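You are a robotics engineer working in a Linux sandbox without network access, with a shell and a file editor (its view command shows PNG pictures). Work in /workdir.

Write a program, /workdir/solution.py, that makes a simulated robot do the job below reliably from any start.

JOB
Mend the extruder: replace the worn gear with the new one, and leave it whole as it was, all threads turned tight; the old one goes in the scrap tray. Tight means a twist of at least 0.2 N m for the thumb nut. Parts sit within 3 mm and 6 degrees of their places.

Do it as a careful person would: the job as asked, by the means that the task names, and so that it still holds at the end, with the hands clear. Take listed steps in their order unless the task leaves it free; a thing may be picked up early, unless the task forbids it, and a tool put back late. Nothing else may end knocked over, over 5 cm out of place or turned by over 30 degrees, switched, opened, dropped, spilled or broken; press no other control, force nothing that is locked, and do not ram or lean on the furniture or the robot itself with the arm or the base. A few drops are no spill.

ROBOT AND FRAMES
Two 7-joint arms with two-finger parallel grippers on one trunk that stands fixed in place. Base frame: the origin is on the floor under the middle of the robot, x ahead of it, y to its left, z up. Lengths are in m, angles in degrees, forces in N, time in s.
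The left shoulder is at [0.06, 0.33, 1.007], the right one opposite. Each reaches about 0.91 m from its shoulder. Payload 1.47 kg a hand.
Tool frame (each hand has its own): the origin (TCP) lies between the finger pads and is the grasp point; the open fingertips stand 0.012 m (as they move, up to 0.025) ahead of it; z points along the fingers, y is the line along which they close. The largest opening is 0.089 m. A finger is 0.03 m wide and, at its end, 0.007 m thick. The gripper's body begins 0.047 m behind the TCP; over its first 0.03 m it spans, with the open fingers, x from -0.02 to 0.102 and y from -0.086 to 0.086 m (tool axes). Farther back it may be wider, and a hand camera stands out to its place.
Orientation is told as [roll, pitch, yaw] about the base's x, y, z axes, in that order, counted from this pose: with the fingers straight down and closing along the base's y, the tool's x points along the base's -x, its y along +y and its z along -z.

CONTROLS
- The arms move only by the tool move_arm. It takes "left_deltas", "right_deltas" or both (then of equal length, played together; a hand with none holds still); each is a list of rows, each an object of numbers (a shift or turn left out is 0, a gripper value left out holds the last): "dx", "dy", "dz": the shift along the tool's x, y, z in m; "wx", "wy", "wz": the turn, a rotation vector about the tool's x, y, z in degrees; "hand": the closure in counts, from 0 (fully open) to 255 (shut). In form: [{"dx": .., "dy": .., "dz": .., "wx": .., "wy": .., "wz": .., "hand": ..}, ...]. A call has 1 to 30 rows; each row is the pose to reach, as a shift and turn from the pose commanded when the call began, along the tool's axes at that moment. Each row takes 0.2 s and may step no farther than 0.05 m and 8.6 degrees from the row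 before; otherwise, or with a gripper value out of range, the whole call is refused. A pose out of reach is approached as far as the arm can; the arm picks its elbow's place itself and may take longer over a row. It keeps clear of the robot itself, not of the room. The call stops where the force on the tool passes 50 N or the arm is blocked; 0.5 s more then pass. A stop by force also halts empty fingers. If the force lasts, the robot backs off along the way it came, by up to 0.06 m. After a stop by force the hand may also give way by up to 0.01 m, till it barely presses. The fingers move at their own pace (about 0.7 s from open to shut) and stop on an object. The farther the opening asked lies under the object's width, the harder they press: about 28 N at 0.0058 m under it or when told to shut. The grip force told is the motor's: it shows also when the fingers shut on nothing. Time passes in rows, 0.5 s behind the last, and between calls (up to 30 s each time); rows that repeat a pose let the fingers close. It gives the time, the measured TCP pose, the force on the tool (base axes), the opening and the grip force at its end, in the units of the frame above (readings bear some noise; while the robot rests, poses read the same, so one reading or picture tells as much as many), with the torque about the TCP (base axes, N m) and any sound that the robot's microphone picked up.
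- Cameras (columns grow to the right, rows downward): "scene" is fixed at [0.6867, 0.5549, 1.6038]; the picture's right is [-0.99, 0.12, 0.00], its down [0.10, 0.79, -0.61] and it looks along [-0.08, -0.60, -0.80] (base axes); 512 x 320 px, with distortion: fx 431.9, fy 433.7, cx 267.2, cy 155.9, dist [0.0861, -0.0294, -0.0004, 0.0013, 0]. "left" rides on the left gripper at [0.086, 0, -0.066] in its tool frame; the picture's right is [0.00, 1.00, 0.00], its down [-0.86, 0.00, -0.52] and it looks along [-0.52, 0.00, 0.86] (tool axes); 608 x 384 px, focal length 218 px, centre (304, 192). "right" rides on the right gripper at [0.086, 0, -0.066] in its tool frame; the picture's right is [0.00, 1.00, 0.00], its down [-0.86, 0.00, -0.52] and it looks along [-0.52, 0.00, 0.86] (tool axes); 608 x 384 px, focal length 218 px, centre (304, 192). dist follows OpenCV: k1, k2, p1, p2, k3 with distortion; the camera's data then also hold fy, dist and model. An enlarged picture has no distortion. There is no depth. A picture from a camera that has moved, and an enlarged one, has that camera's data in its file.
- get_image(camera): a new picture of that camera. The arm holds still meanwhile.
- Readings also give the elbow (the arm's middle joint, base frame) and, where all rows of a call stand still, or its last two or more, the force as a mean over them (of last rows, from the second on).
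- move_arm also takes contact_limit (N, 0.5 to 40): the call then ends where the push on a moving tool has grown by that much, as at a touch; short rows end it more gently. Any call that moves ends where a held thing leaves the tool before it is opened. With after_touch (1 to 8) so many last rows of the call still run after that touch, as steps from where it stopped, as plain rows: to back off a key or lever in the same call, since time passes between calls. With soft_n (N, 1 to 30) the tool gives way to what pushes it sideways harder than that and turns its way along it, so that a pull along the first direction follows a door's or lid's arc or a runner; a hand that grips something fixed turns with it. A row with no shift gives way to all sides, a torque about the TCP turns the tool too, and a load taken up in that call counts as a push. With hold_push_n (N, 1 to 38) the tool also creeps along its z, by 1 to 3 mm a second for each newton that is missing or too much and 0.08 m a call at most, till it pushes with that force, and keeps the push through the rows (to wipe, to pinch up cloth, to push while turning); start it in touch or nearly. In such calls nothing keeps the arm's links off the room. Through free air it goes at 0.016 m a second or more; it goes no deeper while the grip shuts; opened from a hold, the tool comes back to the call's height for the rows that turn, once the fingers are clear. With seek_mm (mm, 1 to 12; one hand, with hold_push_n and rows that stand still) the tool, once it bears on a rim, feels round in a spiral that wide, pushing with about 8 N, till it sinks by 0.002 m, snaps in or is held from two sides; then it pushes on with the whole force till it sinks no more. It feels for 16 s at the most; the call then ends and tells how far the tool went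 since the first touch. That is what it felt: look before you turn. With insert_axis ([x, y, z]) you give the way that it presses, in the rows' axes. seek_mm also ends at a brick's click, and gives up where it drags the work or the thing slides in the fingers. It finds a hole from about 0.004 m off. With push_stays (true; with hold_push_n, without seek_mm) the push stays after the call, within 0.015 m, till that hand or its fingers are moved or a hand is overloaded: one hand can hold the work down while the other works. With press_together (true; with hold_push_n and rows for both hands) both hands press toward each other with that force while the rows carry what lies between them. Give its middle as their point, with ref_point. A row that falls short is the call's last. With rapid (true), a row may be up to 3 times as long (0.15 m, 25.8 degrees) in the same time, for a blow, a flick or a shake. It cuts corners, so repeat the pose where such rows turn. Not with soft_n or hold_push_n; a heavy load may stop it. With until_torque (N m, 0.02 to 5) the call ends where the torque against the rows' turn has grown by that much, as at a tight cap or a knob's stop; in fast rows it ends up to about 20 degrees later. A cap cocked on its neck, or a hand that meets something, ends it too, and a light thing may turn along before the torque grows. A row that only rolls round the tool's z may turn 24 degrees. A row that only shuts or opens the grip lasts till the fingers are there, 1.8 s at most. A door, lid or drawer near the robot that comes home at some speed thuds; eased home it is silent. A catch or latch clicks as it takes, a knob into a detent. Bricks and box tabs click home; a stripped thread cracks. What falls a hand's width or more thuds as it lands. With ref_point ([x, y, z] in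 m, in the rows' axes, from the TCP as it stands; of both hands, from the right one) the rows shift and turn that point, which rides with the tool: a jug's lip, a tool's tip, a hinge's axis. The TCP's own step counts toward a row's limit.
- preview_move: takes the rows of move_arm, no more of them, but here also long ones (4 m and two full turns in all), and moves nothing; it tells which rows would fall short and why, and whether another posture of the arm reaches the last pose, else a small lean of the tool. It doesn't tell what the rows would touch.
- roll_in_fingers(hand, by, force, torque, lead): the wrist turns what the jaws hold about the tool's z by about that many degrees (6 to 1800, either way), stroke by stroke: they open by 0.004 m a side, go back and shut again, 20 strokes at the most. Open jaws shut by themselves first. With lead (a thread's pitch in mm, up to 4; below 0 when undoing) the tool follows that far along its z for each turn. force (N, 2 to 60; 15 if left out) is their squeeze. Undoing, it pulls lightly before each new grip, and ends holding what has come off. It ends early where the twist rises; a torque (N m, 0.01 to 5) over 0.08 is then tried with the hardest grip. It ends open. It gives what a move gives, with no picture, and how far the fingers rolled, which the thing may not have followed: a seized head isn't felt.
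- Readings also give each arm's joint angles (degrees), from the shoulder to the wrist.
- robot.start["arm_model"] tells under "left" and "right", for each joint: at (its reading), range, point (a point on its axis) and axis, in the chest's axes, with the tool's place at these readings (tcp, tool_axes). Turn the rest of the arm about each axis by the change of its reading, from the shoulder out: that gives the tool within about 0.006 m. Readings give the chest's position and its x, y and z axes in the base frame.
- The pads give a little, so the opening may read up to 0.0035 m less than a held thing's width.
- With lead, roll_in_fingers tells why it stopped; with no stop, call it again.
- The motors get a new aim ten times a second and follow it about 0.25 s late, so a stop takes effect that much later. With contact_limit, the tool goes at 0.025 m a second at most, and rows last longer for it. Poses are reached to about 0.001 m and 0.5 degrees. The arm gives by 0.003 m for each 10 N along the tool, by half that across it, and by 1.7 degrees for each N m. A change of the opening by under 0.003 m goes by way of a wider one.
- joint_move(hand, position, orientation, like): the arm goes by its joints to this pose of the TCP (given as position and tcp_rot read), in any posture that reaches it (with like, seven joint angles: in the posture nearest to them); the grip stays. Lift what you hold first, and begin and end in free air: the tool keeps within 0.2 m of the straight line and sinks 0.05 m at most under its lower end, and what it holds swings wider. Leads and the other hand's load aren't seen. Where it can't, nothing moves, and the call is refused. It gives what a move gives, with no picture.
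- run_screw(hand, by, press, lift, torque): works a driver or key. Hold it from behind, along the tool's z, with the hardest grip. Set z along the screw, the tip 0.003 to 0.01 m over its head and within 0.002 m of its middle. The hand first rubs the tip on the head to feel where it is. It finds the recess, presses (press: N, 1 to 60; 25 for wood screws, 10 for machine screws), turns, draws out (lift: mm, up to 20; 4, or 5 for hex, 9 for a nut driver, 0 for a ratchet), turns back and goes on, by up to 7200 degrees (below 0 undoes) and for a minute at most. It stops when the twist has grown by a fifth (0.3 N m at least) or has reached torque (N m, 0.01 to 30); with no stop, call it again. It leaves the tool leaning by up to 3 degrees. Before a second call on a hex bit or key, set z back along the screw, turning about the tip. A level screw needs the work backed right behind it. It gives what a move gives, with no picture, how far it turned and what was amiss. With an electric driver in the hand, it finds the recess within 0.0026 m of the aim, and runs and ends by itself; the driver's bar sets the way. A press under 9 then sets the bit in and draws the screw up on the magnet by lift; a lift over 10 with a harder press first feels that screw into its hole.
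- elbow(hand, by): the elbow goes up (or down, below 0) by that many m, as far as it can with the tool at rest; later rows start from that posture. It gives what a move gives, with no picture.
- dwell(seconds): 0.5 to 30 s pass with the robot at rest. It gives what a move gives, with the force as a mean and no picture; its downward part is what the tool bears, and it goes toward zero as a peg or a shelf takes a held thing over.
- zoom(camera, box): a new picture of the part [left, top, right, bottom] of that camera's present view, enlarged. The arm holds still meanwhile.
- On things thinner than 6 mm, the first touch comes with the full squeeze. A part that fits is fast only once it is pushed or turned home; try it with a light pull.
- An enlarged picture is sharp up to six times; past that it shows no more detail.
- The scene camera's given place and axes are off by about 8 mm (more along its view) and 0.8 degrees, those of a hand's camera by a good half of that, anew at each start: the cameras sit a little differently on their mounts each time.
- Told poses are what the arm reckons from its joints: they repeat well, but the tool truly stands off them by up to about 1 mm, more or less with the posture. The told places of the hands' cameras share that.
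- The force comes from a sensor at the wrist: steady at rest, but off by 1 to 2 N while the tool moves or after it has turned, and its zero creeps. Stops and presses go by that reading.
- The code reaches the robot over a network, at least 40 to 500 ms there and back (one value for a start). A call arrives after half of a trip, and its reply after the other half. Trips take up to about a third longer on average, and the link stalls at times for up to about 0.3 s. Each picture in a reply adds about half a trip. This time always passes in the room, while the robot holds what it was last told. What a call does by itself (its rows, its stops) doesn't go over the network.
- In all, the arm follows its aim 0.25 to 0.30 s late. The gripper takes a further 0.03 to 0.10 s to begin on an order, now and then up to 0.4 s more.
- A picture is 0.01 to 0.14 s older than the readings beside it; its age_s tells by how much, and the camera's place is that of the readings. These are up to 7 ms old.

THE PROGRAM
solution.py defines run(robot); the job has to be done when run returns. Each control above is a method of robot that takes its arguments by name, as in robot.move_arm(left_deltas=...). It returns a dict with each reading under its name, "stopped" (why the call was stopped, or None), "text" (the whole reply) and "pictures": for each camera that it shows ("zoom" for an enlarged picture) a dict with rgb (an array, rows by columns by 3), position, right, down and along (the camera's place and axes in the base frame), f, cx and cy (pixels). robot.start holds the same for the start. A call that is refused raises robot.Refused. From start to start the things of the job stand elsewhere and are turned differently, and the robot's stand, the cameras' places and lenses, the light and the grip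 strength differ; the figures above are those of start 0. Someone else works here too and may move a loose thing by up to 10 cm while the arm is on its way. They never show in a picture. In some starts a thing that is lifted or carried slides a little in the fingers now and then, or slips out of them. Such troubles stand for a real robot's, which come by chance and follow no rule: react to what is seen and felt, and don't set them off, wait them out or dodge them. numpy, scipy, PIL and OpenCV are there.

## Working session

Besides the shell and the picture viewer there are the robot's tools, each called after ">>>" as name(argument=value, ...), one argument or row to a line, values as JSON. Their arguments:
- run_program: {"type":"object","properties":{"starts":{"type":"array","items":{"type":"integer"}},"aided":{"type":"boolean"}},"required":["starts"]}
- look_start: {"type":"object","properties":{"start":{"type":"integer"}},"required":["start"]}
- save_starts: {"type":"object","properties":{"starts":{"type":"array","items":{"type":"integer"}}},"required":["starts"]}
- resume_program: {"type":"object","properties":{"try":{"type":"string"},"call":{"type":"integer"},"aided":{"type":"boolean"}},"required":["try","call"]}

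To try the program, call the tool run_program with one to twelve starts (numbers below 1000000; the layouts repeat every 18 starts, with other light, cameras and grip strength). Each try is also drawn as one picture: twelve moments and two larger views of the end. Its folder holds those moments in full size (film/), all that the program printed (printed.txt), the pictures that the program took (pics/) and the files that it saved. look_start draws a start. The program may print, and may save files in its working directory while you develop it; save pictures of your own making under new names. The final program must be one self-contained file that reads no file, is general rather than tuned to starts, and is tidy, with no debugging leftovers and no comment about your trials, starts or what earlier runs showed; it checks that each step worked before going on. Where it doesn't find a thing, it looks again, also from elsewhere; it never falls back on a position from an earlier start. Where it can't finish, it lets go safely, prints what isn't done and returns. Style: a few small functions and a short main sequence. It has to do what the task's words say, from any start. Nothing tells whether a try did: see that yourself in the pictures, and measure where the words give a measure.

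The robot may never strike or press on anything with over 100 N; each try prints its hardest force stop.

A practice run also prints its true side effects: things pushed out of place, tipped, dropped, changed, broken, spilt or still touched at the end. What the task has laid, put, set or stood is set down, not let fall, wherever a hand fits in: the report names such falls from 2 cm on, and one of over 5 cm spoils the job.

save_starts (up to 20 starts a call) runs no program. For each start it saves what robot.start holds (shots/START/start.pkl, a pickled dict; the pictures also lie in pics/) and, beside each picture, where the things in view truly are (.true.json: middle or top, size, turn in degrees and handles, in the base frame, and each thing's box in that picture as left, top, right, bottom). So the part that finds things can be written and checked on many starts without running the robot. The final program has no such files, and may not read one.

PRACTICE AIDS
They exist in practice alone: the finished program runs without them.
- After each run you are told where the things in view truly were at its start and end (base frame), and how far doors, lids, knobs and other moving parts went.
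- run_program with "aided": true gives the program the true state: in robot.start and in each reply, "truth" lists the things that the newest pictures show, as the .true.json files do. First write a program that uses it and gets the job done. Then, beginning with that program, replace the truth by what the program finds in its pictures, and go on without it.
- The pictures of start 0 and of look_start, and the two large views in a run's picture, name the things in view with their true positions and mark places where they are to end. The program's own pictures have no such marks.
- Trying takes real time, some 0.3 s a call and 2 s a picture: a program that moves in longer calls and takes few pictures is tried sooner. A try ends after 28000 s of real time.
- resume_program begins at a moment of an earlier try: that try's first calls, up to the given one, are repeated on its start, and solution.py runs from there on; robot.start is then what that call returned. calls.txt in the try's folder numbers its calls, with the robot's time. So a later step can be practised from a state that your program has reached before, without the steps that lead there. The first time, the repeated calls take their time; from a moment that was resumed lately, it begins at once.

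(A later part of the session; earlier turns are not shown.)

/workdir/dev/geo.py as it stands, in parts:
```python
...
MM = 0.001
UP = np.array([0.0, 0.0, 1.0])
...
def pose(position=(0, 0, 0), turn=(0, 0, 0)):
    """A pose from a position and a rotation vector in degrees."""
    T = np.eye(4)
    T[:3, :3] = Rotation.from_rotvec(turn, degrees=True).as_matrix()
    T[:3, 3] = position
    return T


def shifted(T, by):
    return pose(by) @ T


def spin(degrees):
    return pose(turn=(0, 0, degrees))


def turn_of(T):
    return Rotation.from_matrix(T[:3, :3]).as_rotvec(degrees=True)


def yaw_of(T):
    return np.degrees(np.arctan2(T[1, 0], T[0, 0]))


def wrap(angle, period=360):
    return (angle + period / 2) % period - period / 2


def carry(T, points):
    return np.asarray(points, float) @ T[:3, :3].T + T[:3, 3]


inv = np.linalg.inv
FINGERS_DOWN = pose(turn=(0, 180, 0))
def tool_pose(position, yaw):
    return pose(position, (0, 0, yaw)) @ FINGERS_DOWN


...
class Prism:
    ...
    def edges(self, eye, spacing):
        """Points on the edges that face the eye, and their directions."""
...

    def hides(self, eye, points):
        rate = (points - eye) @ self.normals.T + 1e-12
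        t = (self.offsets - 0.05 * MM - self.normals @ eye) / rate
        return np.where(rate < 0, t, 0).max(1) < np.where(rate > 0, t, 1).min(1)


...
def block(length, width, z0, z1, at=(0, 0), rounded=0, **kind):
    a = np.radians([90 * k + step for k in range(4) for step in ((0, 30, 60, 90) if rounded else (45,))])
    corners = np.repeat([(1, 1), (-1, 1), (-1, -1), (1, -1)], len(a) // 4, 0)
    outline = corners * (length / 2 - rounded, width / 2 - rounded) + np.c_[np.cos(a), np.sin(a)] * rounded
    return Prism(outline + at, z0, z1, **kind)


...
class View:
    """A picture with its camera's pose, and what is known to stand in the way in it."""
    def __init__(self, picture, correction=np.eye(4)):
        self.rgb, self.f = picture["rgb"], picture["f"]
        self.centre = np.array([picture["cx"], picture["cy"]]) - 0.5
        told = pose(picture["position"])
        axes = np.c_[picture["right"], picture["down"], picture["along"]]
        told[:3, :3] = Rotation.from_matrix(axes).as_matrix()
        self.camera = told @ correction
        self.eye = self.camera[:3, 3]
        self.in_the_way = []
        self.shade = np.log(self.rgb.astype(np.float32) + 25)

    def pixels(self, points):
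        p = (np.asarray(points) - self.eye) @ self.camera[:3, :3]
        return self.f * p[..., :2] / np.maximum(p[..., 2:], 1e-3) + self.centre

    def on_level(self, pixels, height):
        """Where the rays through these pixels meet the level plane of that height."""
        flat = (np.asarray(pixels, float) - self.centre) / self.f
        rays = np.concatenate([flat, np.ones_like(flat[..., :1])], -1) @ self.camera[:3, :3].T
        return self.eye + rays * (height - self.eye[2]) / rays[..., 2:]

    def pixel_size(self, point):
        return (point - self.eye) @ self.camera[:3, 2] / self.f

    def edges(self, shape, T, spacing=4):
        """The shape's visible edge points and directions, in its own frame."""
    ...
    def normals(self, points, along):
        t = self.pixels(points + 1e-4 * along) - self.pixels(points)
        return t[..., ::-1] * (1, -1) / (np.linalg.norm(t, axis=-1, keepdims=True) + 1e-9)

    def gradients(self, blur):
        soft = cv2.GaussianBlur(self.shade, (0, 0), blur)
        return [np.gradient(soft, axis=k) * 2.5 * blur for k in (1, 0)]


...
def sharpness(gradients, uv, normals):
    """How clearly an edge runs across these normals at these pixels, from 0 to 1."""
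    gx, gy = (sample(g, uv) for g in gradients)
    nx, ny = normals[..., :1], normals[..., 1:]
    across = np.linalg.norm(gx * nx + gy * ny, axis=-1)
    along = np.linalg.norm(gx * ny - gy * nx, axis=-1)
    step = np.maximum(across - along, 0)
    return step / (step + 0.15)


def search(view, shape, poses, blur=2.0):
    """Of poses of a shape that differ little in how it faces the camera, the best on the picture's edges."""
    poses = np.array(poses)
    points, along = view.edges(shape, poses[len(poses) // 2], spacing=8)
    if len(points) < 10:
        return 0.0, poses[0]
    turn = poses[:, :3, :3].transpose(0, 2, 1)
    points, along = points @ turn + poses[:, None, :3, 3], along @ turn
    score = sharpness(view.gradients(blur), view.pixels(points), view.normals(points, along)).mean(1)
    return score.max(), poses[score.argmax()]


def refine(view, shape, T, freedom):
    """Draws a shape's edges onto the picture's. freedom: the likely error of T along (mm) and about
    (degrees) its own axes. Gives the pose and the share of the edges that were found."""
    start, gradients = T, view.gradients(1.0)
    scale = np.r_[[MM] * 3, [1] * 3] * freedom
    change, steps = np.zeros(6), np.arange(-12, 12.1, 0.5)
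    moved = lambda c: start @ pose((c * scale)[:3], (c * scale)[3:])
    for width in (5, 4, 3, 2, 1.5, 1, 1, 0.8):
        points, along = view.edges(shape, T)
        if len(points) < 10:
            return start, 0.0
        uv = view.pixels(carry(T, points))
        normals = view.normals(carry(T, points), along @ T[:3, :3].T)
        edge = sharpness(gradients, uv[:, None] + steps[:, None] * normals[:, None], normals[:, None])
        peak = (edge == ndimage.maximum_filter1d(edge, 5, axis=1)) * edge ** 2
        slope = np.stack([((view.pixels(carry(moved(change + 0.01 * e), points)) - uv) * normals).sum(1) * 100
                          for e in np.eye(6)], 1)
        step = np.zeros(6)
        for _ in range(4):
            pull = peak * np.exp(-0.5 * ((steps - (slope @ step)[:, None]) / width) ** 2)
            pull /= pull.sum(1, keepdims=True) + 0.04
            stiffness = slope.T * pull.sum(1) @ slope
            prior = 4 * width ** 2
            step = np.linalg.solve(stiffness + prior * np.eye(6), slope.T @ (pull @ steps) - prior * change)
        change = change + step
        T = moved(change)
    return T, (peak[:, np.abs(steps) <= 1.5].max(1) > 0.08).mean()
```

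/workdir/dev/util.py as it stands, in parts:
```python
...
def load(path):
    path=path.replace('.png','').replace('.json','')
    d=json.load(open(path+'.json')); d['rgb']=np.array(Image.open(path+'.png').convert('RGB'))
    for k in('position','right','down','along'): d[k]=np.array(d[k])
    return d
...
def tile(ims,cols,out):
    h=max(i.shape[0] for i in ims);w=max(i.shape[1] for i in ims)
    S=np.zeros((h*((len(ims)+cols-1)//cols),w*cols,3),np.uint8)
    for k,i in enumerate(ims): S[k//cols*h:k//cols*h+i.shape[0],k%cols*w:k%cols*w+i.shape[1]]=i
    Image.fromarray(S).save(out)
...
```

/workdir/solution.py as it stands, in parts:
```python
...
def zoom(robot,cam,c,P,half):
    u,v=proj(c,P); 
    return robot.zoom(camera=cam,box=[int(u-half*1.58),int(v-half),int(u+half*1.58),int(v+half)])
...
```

View /workdir/s1.png

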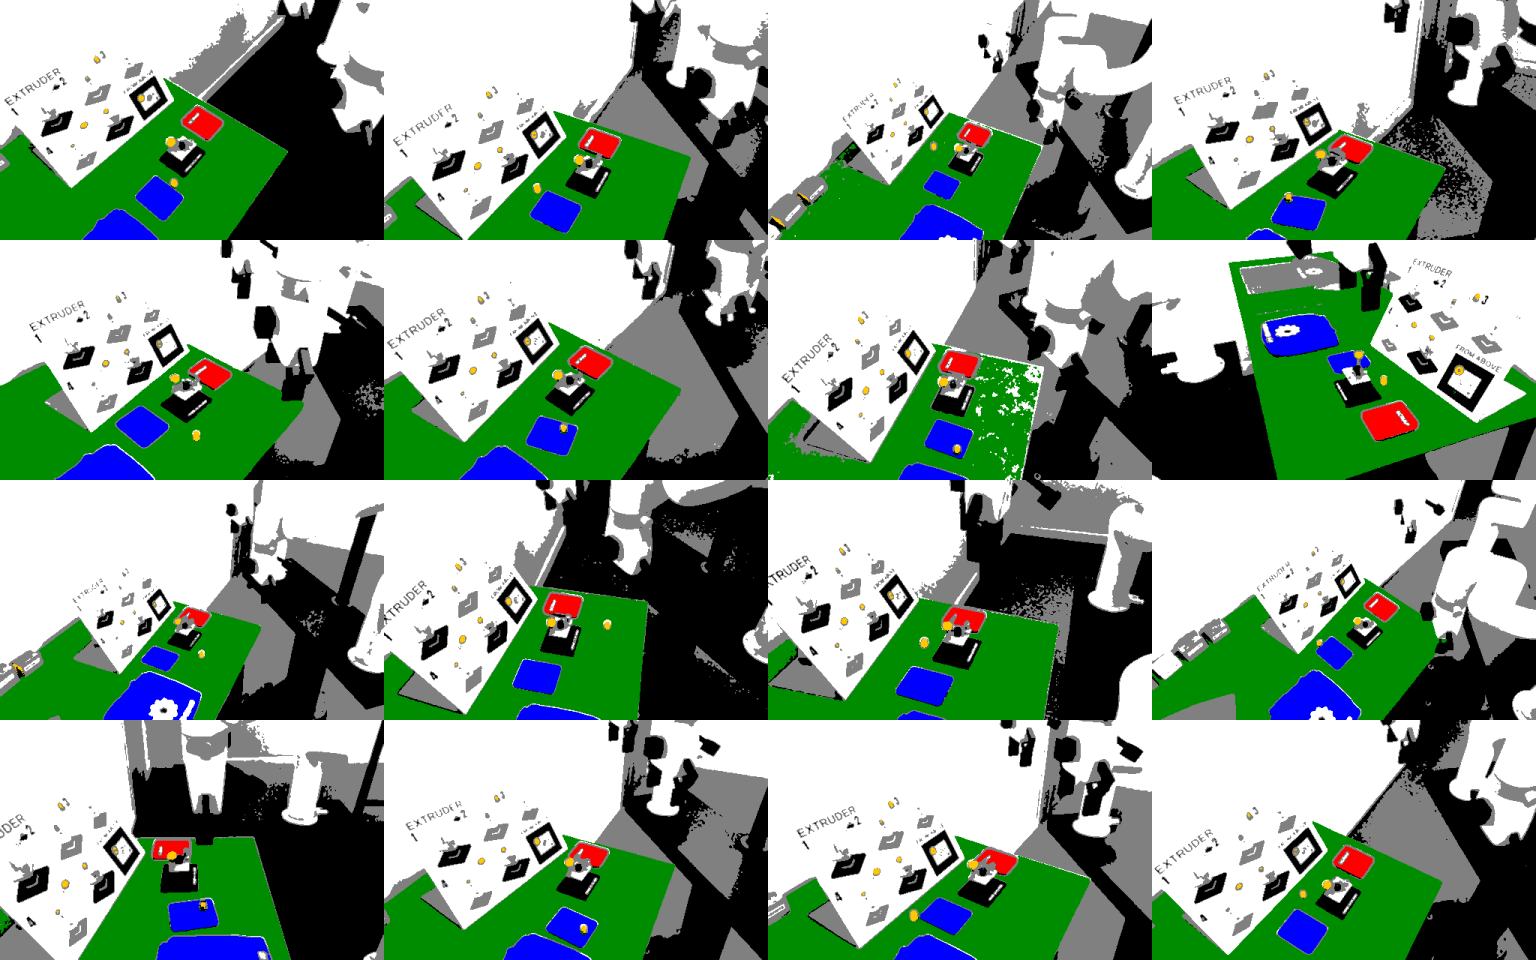

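View /workdir/s2.png

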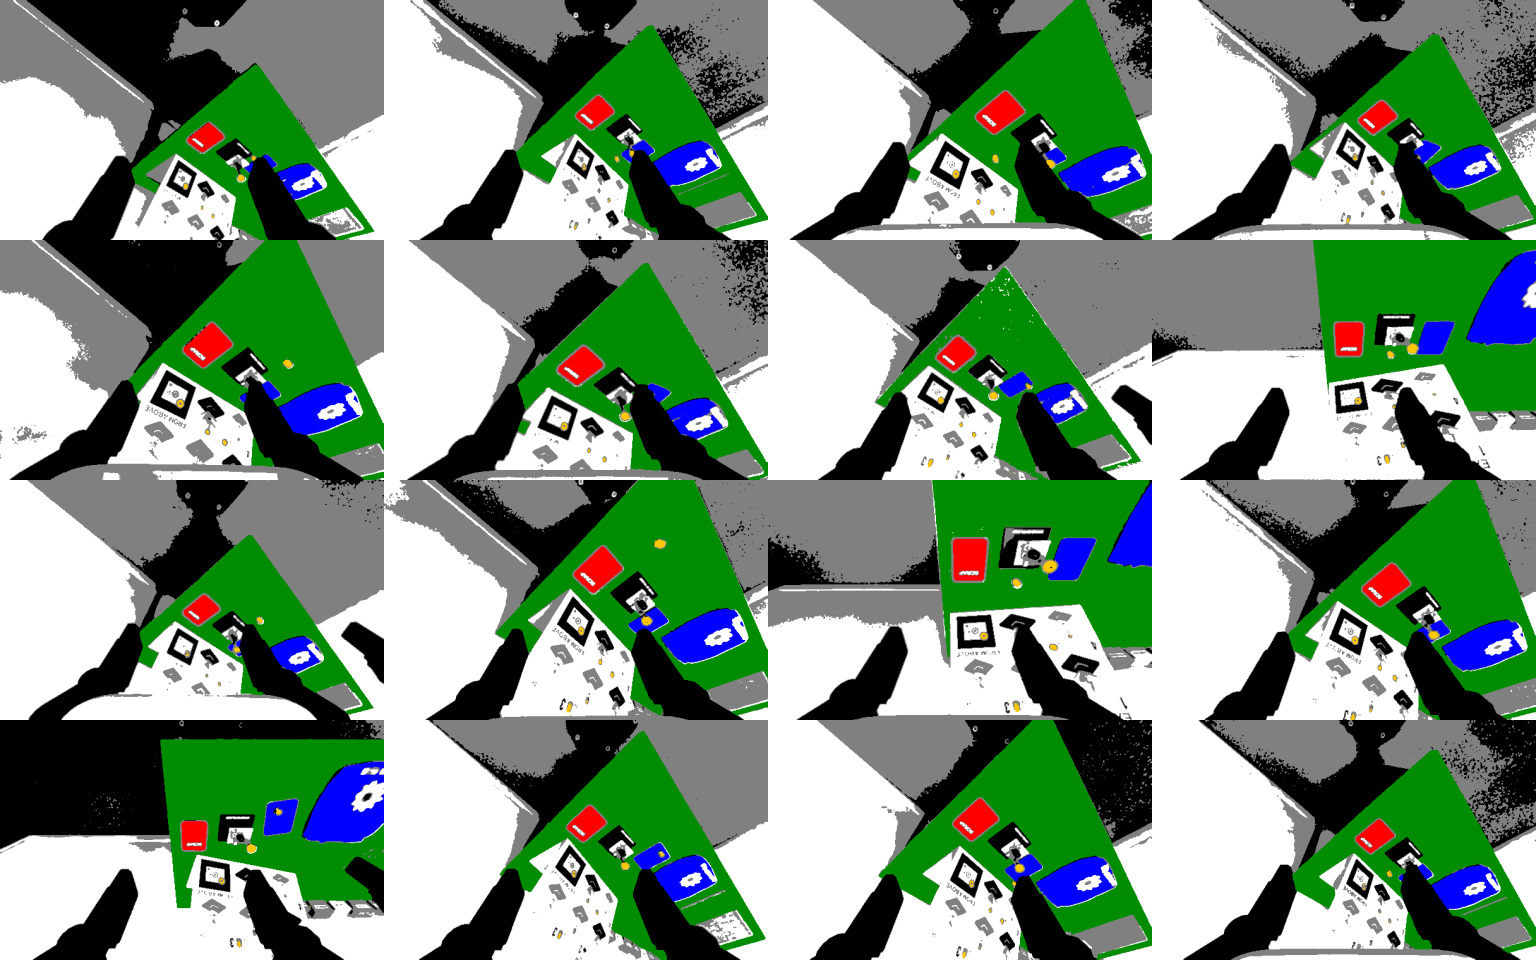

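```bash
cd /workdir/dev
cat >> geo.py <<'E'


def locate(view, shape, T, reach, depth, freedom, turns=(np.eye(4),)):
    """Searches round T, by reach on the level and by depth along the line of sight, in each of the turns."""
    ray = T[:3, 3] - view.eye
    distance, pixel = np.linalg.norm(ray), view.pixel_size(T[:3, 3])
    radius = max(np.linalg.norm(prism.starts[:, :2], axis=1).max() for prism in shape)
    starts = [T @ turn for turn in turns]
    while True:
        blur = max(2.0, reach / pixel / 10)
        step = 1.5 * blur * pixel
        stride = step * distance / radius
        level = np.linspace(-reach, reach, 2 * int(np.ceil(reach / step)) + 1)
        deep = np.linspace(-depth, depth, 2 * int(np.ceil(depth / stride)) + 1)
        x, y, d = np.array(np.meshgrid(level, level, deep)).reshape(3, -1)
        shifts = np.c_[x, y, 0 * x] + d[:, None] * ray / distance
        starts = [best for _, best in sorted((search(view, shape, start, shifts, blur) for start in starts),
                                             key=lambda found: -found[0])[:3]]
        if blur == 2.0:
            return max((refine(view, shape, start, freedom) for start in starts), key=lambda found: found[1])
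        reach, depth = 1.5 * step, min(depth, stride)
E
python3 - <<'E'
s=open('geo.py').read()
old=s[s.index('def search('):s.index('def refine(')]
new='''def search(view, shape, T, shifts, blur):
    """The shift of T that lays the shape's edges best on the picture's: its score and the pose."""
    points, along = view.edges(shape, T, spacing=8)
    if len(points) < 10:
        return 0.0, T
    points, along = carry(T, points), along @ T[:3, :3].T
    uv = view.pixels(points + shifts[:, None])
    score = sharpness(view.gradients(blur), uv, view.normals(points, along)).mean(1)
    return score.max(), shifted(T, shifts[score.argmax()])


'''
s=s.replace(old,new)
s=s.replace('''        soft = cv2.GaussianBlur(self.shade, (0, 0), blur)
        return [np.gradient(soft, axis=k) * 2.5 * blur for k in (1, 0)]
''','''        if blur not in self.slopes:
            soft = cv2.GaussianBlur(self.shade, (0, 0), blur)
            self.slopes[blur] = [np.gradient(soft, axis=k) * 2.5 * blur for k in (1, 0)]
        return self.slopes[blur]

    def hidden(self):
        """The pixels that the known things cover."""
        mask = np.zeros(self.rgb.shape[:2], np.uint8)
        for shape, T in self.in_the_way:
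            for prism in shape:
                corners = np.clip(self.pixels(carry(T, prism.starts)), -5000, 5000)
                cv2.fillConvexPoly(mask, cv2.convexHull(corners.round().astype(np.int32)), 1)
        return ndimage.binary_dilation(mask, iterations=2)
''')
s=s.replace('''        self.in_the_way = []
''','''        self.in_the_way, self.slopes = [], {}
''')
s=s.replace('''    def hides(self, eye, points):''','''    def distance(self, points):
        return (points @ self.normals.T - self.offsets).max(-1)

    def hides(self, eye, points):''')
s=s.replace('''    nx, ny = normals[..., :1], normals[..., 1:]
''','''    nx, ny = normals[..., :1].astype(np.float32), normals[..., 1:].astype(np.float32)
''')
open('geo.py','w').write(s)
E
cat > seeing.py <<'E'


# ---------------------------------------------------------------- the bench as a map

def colours(rgb):
    """Masks of what the pixels show, with the light evened out on the green bench."""
    soft = cv2.GaussianBlur(rgb.astype(np.float32) + 1, (0, 0), 0.8)
    r, g, b = soft.transpose(2, 0, 1)
    greenish = (g > r) & (g > 1.08 * b) & (g > 0.57 * (r + b)) & (g < 0.8 * (r + b)) & (g > 50)
    if greenish.any():
        soft *= (115, 145, 110) / np.median(soft[greenish], 0)
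    r, g, b = soft.transpose(2, 0, 1)
    masks = {"bench": (g > 1.12 * r) & (g > 1.12 * b) & (g < 1.6 * r) & (g < 1.7 * b) & (g > 50),
             "red": (r > 1.7 * g) & (r > 1.9 * b) & (r > 55),
             "blue": (b > 1.5 * r) & (b > 1.1 * g),
             "brass": (g > 1.9 * b) & (r > 0.95 * g) & (r < 1.7 * g) & (r > 45)}
    masks["dark"] = (soft.max(2) < 75) & ~np.any(list(masks.values()), 0)
    around = ndimage.grey_closing(g, 60)
    masks["tinted"] = ndimage.binary_opening((masks["bench"] | masks["blue"]) & (g < 0.88 * around), iterations=5)
    return masks


def blobs(view, mask, height, smallest, largest):
    """The middles of the mask's patches whose area on that level lies within the bounds, largest first."""
    contours, _ = cv2.findContours(mask.astype(np.uint8), cv2.RETR_LIST, cv2.CHAIN_APPROX_SIMPLE)
    found = []
    for contour in contours:
        outline = view.on_level(contour[:, 0], height)[:, :2].astype(np.float32)
        area = cv2.contourArea(cv2.convexHull(outline))
        if smallest < area < largest and cv2.contourArea(contour, oriented=True) < 0:
            found.append((area, np.r_[cv2.minAreaRect(outline)[0], height]))
    return [middle for _, middle in sorted(found, key=lambda blob: -blob[0])]


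class Bench:
    """What lies where on the bench, seen from above."""
    CELL, CORNER, SIZE = 0.004, np.array([0.1, -0.6]), (250, 300)
    UNKNOWN, FREE, BLUE, RED = range(4)

    def __init__(self, height):
        self.height = height
        self.cells = self.CORNER + self.CELL * np.indices(self.SIZE).transpose(1, 2, 0)
        self.kind = np.zeros(self.SIZE, int)

    def update(self, view, within):
        masks = colours(view.rgb)
        kind = np.select([view.hidden(), masks["bench"], masks["blue"], masks["red"]],
                         [-1, self.FREE, self.BLUE, self.RED], self.UNKNOWN)
        points = np.dstack([self.cells, np.full(self.SIZE, self.height)])
        u, v = view.pixels(points).transpose(2, 0, 1)
        seen = ndimage.map_coordinates(kind, (v, u), order=0, cval=-1)
        near = np.linalg.norm(points - view.eye, axis=2) < within
        self.kind = np.where((seen >= 0) & near, seen, self.kind)

    def relief(self, extruder):
        """How high things may stand. Whatever is wide and no tray rises like the leaning leaflet."""
        grown = lambda mask, by: ndimage.distance_transform_edt(~mask) * self.CELL <= by
        wide = lambda mask, half: grown(~grown(~mask, half), half)
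        blue = self.kind == self.BLUE
        strange = (self.kind == self.UNKNOWN) & (np.linalg.norm(self.cells - extruder, axis=2) > 0.08)
        strange = wide(strange, 0.025) | wide(blue | strange, 0.06)
        slope = np.where(strange, 0.02 + 1.4 * self.CELL * ndimage.distance_transform_edt(strange), 0)
        heights = np.max([np.minimum(slope, 0.28), 0.010 * blue, 0.018 * (self.kind == self.RED)], 0)
        return ndimage.grey_dilation(heights, 3)

    def read(self, layer, points):
        index = np.rint((np.asarray(points)[..., :2] - self.CORNER) / self.CELL).astype(int)
        return layer[tuple(np.moveaxis(np.clip(index, 0, np.array(self.SIZE) - 1), -1, 0))]

    def room(self):
        """For each cell, how far the bare bench goes round it."""
        return ndimage.distance_transform_edt(self.kind == self.FREE) * self.CELL
E
cat > hand.py <<'E'


# ---------------------------------------------------------------- a hand

class Trouble(Exception):
    """A step did not go as it should."""


FULL_GAP = 0.0888
MOUNT = pose((0.086, 0, -0.066)) @ pose(turn=(0, -31.15, 0)) @ spin(90)
ACROSS = pose(turn=(90, 0, 0))


def fingertip(gap):
    """How far ahead of the TCP the fingertips stand; they swing on an arc."""
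    return np.sqrt(0.055 ** 2 - (gap / 2 - 0.009) ** 2) - 0.0298


def fingers(gap):
    """The fingers and their links, in the tool's frame turned by ACROSS."""
    half, tip = gap / 2 / MM, fingertip(gap) / MM
    shape = [block(76, 40, -50, 50, at=(0, -62), blank=True)]
    for side in (-1, 1):
        layer = lambda a, b: sorted((side * (half + a), side * (half + b)))
        shape += [block(29.5, 38, *layer(0.05, 2.4), at=(0, tip - 19.95), rounded=3.6),
                  block(28.85, 38, *layer(2.4, 7.6), at=(0, tip - 17.9), rounded=2.7),
                  block(28, 55, *layer(7.7, 16), at=(0, tip - 42), blank=True),
                  block(30, 45, *layer(1, 42), at=(0, tip - 60), blank=True)]
    return shape


def hand_outline(gap):
    """Points on the outside of the hand and on its camera's line of sight, in the tool's frame."""
    half, tip = gap / 2, fingertip(gap)
    points = [(x, side * (half + out), tip - back) for side in (-1, 1) for x in np.linspace(-0.015, 0.015, 5)
              for out, back in ((0, 0), (0.008, 0), (0, 0.012), (0.016, 0.014), (0.025, 0.03), (0.05, 0.055))]
    points += [(x, y, z) for y in (-0.035, 0, 0.035)
               for x, z in ((-0.045, -0.04), (-0.08, -0.09), (0.05, -0.035), (0.085, -0.035), (0.115, -0.035))]
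    return np.array(points + [(0.086 * k, 0, 0.015 - 0.081 * k) for k in (0.3, 0.45, 0.6, 0.8)])


class Hand:
    """One arm, moved by poses in the base frame."""

    def __init__(self, robot, side):
        self.robot, self.side = robot, side
        self.mirror = 1 if side == "left" else -1
        self.shoulder = np.add(robot.start["chest position"], robot.start["arm_model"][side]["point"][0])
        self.correction = np.eye(4)
        self.read(robot.start)
        self.aim = self.at

    def read(self, reply):
        value = lambda name: np.array(reply[f"{self.side}_{name}"])
        turn = Rotation.from_euler("xyz", value("tcp_rot"), degrees=True).as_rotvec(degrees=True)
        self.at = pose(value("position"), turn) @ FINGERS_DOWN
        self.gap, self.force, self.moment = value("finger_gap"), value("contact_force"), value("moment")

    def bearing(self, position):
        return np.degrees(np.arctan2(*(position - self.shoulder)[1::-1]))

    def heading(self, T):
        """The tool's yaw, counted from the arm's line. The wrist has its stop at 0 and 360."""
        return (yaw_of(T @ FINGERS_DOWN) - self.bearing(T[:3, 3])) % 360

    def headed(self, position, heading):
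        return tool_pose(position, self.bearing(np.array(position)) + heading)

    def overreach(self, T):
        """By how much the arm would have to be longer for this pose."""
        wrist = carry(T, (0, 0, -0.247)) - self.shoulder
        along = wrist @ T[:3, 2]
        return max(0.0, np.hypot(np.sqrt(wrist @ wrist - along ** 2) - 0.076, along) - 0.642)

    def drawn_in(self, T):
        inward = (self.shoulder - T[:3, 3]) * (1, 1, 0)
        while self.overreach(T) > 0:
            T = shifted(T, 0.002 * inward / np.linalg.norm(inward))
        return T

    def unfold(self, position, heading):
        """Goes there by the joints, into the posture with the elbow up."""
        bearing = self.bearing(np.array(position))
        like = [-self.mirror * bearing, 0, 0, 110, 0, 70, self.mirror * (heading - 180)]
        self.read(self.robot.joint_move(hand=self.side, position=[float(v) for v in position],
                                        orientation=[0, 0, float(wrap(bearing + heading))],
                                        like=[float(v) for v in like]))
        self.aim = self.at

    def play(self, steps, gap=None, **options):
        """Plays rows of (shift, turn) from the present aim. Gives why they were cut short, if they were."""
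        rows = [dict(zip(("dx", "dy", "dz", "wx", "wy", "wz"), map(float, np.r_[step]))) for step in steps]
        if gap is not None:
            rows[0]["hand"] = int(np.clip(round(255 * (1 - gap / FULL_GAP)), 0, 255))
        reply = self.robot.move_arm(**{f"{self.side}_deltas": rows}, **options)
        self.read(reply)
        cut_short = reply["stopped"] or ("out of reach" if "out of reach" in reply["text"] else None)
        self.aim = self.at if cut_short else self.aim @ pose(*steps[-1])
        return cut_short

    def path(self, start, goal, step):
        swing = self.heading(goal) - self.heading(start) + wrap(self.bearing(goal[:3, 3]) - self.bearing(start[:3, 3]))
        lean, shift = turn_of(inv(start) @ spin(-swing) @ goal), goal[:3, 3] - start[:3, 3]
        n = int(max(np.linalg.norm(shift) / step, (abs(swing) + np.linalg.norm(lean)) / 8)) + 1
        return [pose(start[:3, 3] + t * shift, (0, 0, t * swing)) @ pose(turn=turn_of(start)) @ pose(turn=t * lean)
                for t in np.arange(1, n + 1) / n]

    def follow(self, goals, step=0.04, gap=None, **options):
        poses = [T for a, b in zip([self.aim] + goals, goals) for T in self.path(a, b, step)]
        for k in range(0, len(poses), 20):
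            relative = [inv(self.aim) @ T for T in poses[k:k + 20]]
            cut_short = self.play([(T[:3, 3], turn_of(T)) for T in relative], gap, **options)
            if cut_short:
                return cut_short
        return None

    def move(self, *goals, **options):
        """A move through free air."""
        cut_short = self.follow(list(goals), **options)
        if cut_short:
            raise Trouble(f"a move was cut short ({cut_short})")

    def rise(self, by, **options):
        self.move(shifted(self.aim, by * UP), **options)

    def settle(self, goal):
        """Goes to a pose nearby and takes out what the arm misses it by."""
        self.move(goal, step=0.01)
        for _ in range(3):
            miss = inv(self.at) @ goal
            if np.linalg.norm(miss[:3, 3]) < 0.4 * MM and np.linalg.norm(turn_of(miss)) < 0.5:
                break
            self.move(self.aim @ miss)
        self.aim = goal

    def lower(self, by, force):
        """Feels its way down. Gives whether it touched something."""
        return bool(self.follow([shifted(self.aim, -by * UP)], step=0.002, contact_limit=force))

    def grip(self, gap):
        self.play([((0, 0, 0), (0, 0, 0))], gap)

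    def roll(self, degrees, advance=0.0, pace=20, **options):
        """Rolls about the tool's z, clockwise seen from behind, and advances along it."""
        n = min(30, int(np.ceil(abs(degrees) / pace)))
        steps = [((0, 0, advance * k / n), (0, 0, degrees * k / n)) for k in range(1, n + 1)]
        return self.play(steps, **options)

    def view(self, picture):
        view = View(picture, self.correction)
        view.tool = view.camera @ inv(MOUNT @ self.correction)
        view.in_the_way = [(fingers(self.gap), view.tool @ ACROSS)]
        return view

    def look(self):
        return self.view(self.robot.get_image(camera=self.side)["pictures"][self.side])

    def look_at(self, point, radius):
        """An enlarged picture of a ball round that point."""
        lens = self.robot.start["pictures"][self.side]
        size = np.array(lens["rgb"].shape[1::-1])
        x, y, depth = carry(inv(self.at @ MOUNT @ self.correction), point)
        box = size * np.clip(2 * lens["f"] * radius / max(depth, MM) / size[1], 1 / 6, 1)
        corner = np.clip(lens["f"] * np.array([x, y]) / max(depth, MM) + size / 2 - box / 2, 0, size - box)
        reply = self.robot.zoom(camera=self.side, box=[int(v) for v in np.r_[corner, corner + box]])
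        return self.view(reply["pictures"]["zoom"])

    def calibrate(self):
        """Finds how the camera sits on its mount from where it sees the fingers."""
        self.correction = np.eye(4)
        view = self.look_at(carry(self.at, (0, 0, 0.008)), 0.04)
        shape, told = view.in_the_way.pop()
        seen, share = locate(view, shape, told, 0.014, 0.014, (4, 4, 4, 0.3, 0.3, 0.3))
        self.correction = inv(view.camera) @ told @ inv(seen) @ view.camera
        return share > 0.6
E
cat > t8.py <<'E'
from util import *
exec(open('seeing.py').read()); 
PAL=dict(bench=(0,140,0),red=(255,0,0),blue=(0,0,255),brass=(255,200,0),dark=(0,0,0))
ims=[]
for s in range(18):
    v=View(load(f'../shots/{s}/pics/000_scene')); m=colours(v.rgb)
    T={t['name']:t['centre'] for c in('scene','left','right') for t in json.load(open(f'../shots/{s}/pics/000_{c}.true.json'))['things'] if 'centre' in t}
    B=Bench(0.74); B.update(v,2); 
    print(s,'true',T['worn gear'][:2],T['scrap tray'][:2],T['new gear'][:2],'| red',[b[:2].round(3).tolist() for b in blobs(v,m['red'],0.75,0.004,0.02)],'dark',[b[:2].round(3).tolist() for b in blobs(v,m['dark'],0.75,0.006,0.025)])
    H=B.relief(np.array(T['worn gear'][:2]))
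    im=np.array([(128,128,128),(0,140,0),(0,0,255),(255,0,0)],np.uint8)[B.kind]; im[H>0.02]=(H[H>0.02,None]*900).clip(0,255)*[1,0.6,1]
    ims.append(im[::-1,::-1])
tile(ims[:15],5,'../s1.png')
E
python3 t8.py; python3 -c "
from util import *
M=pose((0.086, 0, -0.066)) @ pose(turn=(0, -31.15, 0)) @ spin(90); print(M-MOUNT)"
```

```text
0 true [0.677, 0.058] [0.603, -0.059] [0.71, 0.143] | red [[0.603, -0.066]] dark [[0.771, -0.199], [0.679, 0.052]]
1 true [0.571, 0.023] [0.497, -0.094] [0.721, 0.015] | red [[0.496, -0.084]] dark [[0.662, -0.181], [0.572, 0.034]]
2 true [0.607, 0.058] [0.532, -0.059] [0.709, -0.049] | red [[0.533, -0.077]] dark [[-0.639, -0.457], [0.671, -0.269], [0.61, 0.043], [0.249, -0.527]]
3 true [0.642, 0.022] [0.568, -0.094] [0.762, 0.076] | red [[0.56, -0.119]] dark [[0.658, -0.294], [0.635, 0.005], [0.956, -0.295]]
4 true [0.607, 0.058] [0.532, -0.059] [0.587, 0.177] | red [[0.518, -0.053]] dark [[0.295, -0.708], [0.655, -0.227], [0.271, -0.345], [0.242, -0.028], [0.288, -1.209], [0.021, -1.184], [0.597, 0.067], [0.938, -0.173]]
5 true [0.642, -0.048] [0.568, -0.165] [0.671, 0.066] | red [[0.562, -0.171]] dark [[0.258, -0.611], [0.734, -0.298], [0.25, -0.89], [0.639, -0.05], [1.012, -0.207]]
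6 true [0.571, -0.048] [0.497, -0.165] [0.635, 0.111] | red [[0.485, -0.162]] dark [[0.6, -0.287], [0.564, -0.042]]
7 true [0.438, 0.07] [0.468, -0.065] [0.522, 0.076] | red [[0.477, -0.063]] dark [[0.732, 0.939], [0.744, 0.003], [0.354, 0.321], [0.444, 0.069], [0.853, 0.516], [0.696, -0.22], [0.675, 0.125], [0.422, -0.18]]
8 true [0.642, 0.022] [0.568, -0.094] [0.613, 0.13] | red [[0.556, -0.107]] dark [[-0.178, -1.36], [0.676, -0.251], [0.635, 0.014]]
9 true [0.536, -0.013] [0.462, -0.129] [0.392, 0.019] | red [[0.459, -0.122]] dark [[0.579, -0.232], [0.535, -0.004], [0.142, -0.776], [0.092, -0.946]]
10 true [0.438, 0.07] [0.468, -0.065] [0.532, 0.074] | red [[0.492, -0.095]] dark [[0.764, -0.159], [0.699, -1.921], [0.459, 0.055], [0.924, 0.041]]
11 true [0.571, 0.023] [0.497, -0.094] [0.742, 0.056] | red [[0.512, -0.082]] dark [[0.638, -0.226], [0.157, -0.411], [-0.078, -0.388], [0.587, 0.039]]
12 true [0.488, 0.02] [0.518, -0.115] [0.427, 0.138] | red [[0.523, -0.098]] dark [[0.68, -0.103], [0.491, 0.04], [0.885, 0.053]]
13 true [0.536, -0.013] [0.462, -0.129] [0.581, 0.157] | red [[0.463, -0.128]] dark [[-0.609, -0.903], [-0.174, -1.382], [0.591, -0.247], [0.539, -0.008], [0.885, -0.269]]
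14 true [0.536, -0.084] [0.462, -0.2] [0.732, -0.023] | red [[0.447, -0.193]] dark [[-0.06, -1.443], [0.614, -0.29], [0.525, -0.072], [-0.087, -0.349], [0.897, -0.273]]
15 true [0.642, 0.022] [0.568, -0.094] [0.741, -0.014] | red [[0.567, -0.085]] dark [[0.712, -0.17], [0.224, -0.769], [0.643, 0.032]]
16 true [0.536, -0.013] [0.462, -0.129] [0.666, 0.021] | red [[0.463, -0.124]] dark [[0.374, -1.024], [0.437, -1.745], [0.636, -0.312], [0.313, -0.2], [0.38, -0.549], [0.539, -0.003], [0.944, -0.271]]
17 true [0.571, 0.023] [0.497, -0.094] [0.617, 0.16] | red [[0.484, -0.09]] dark [[0.636, -0.297], [0.561, 0.029], [0.353, -0.042], [0.312, -0.248]]
[[ 0.  0.  0.  0.]
 [ 0.  0.  0.  0.]
 [ 0.  0. -0.  0.]
 [ 0.  0.  0.  0.]]
```

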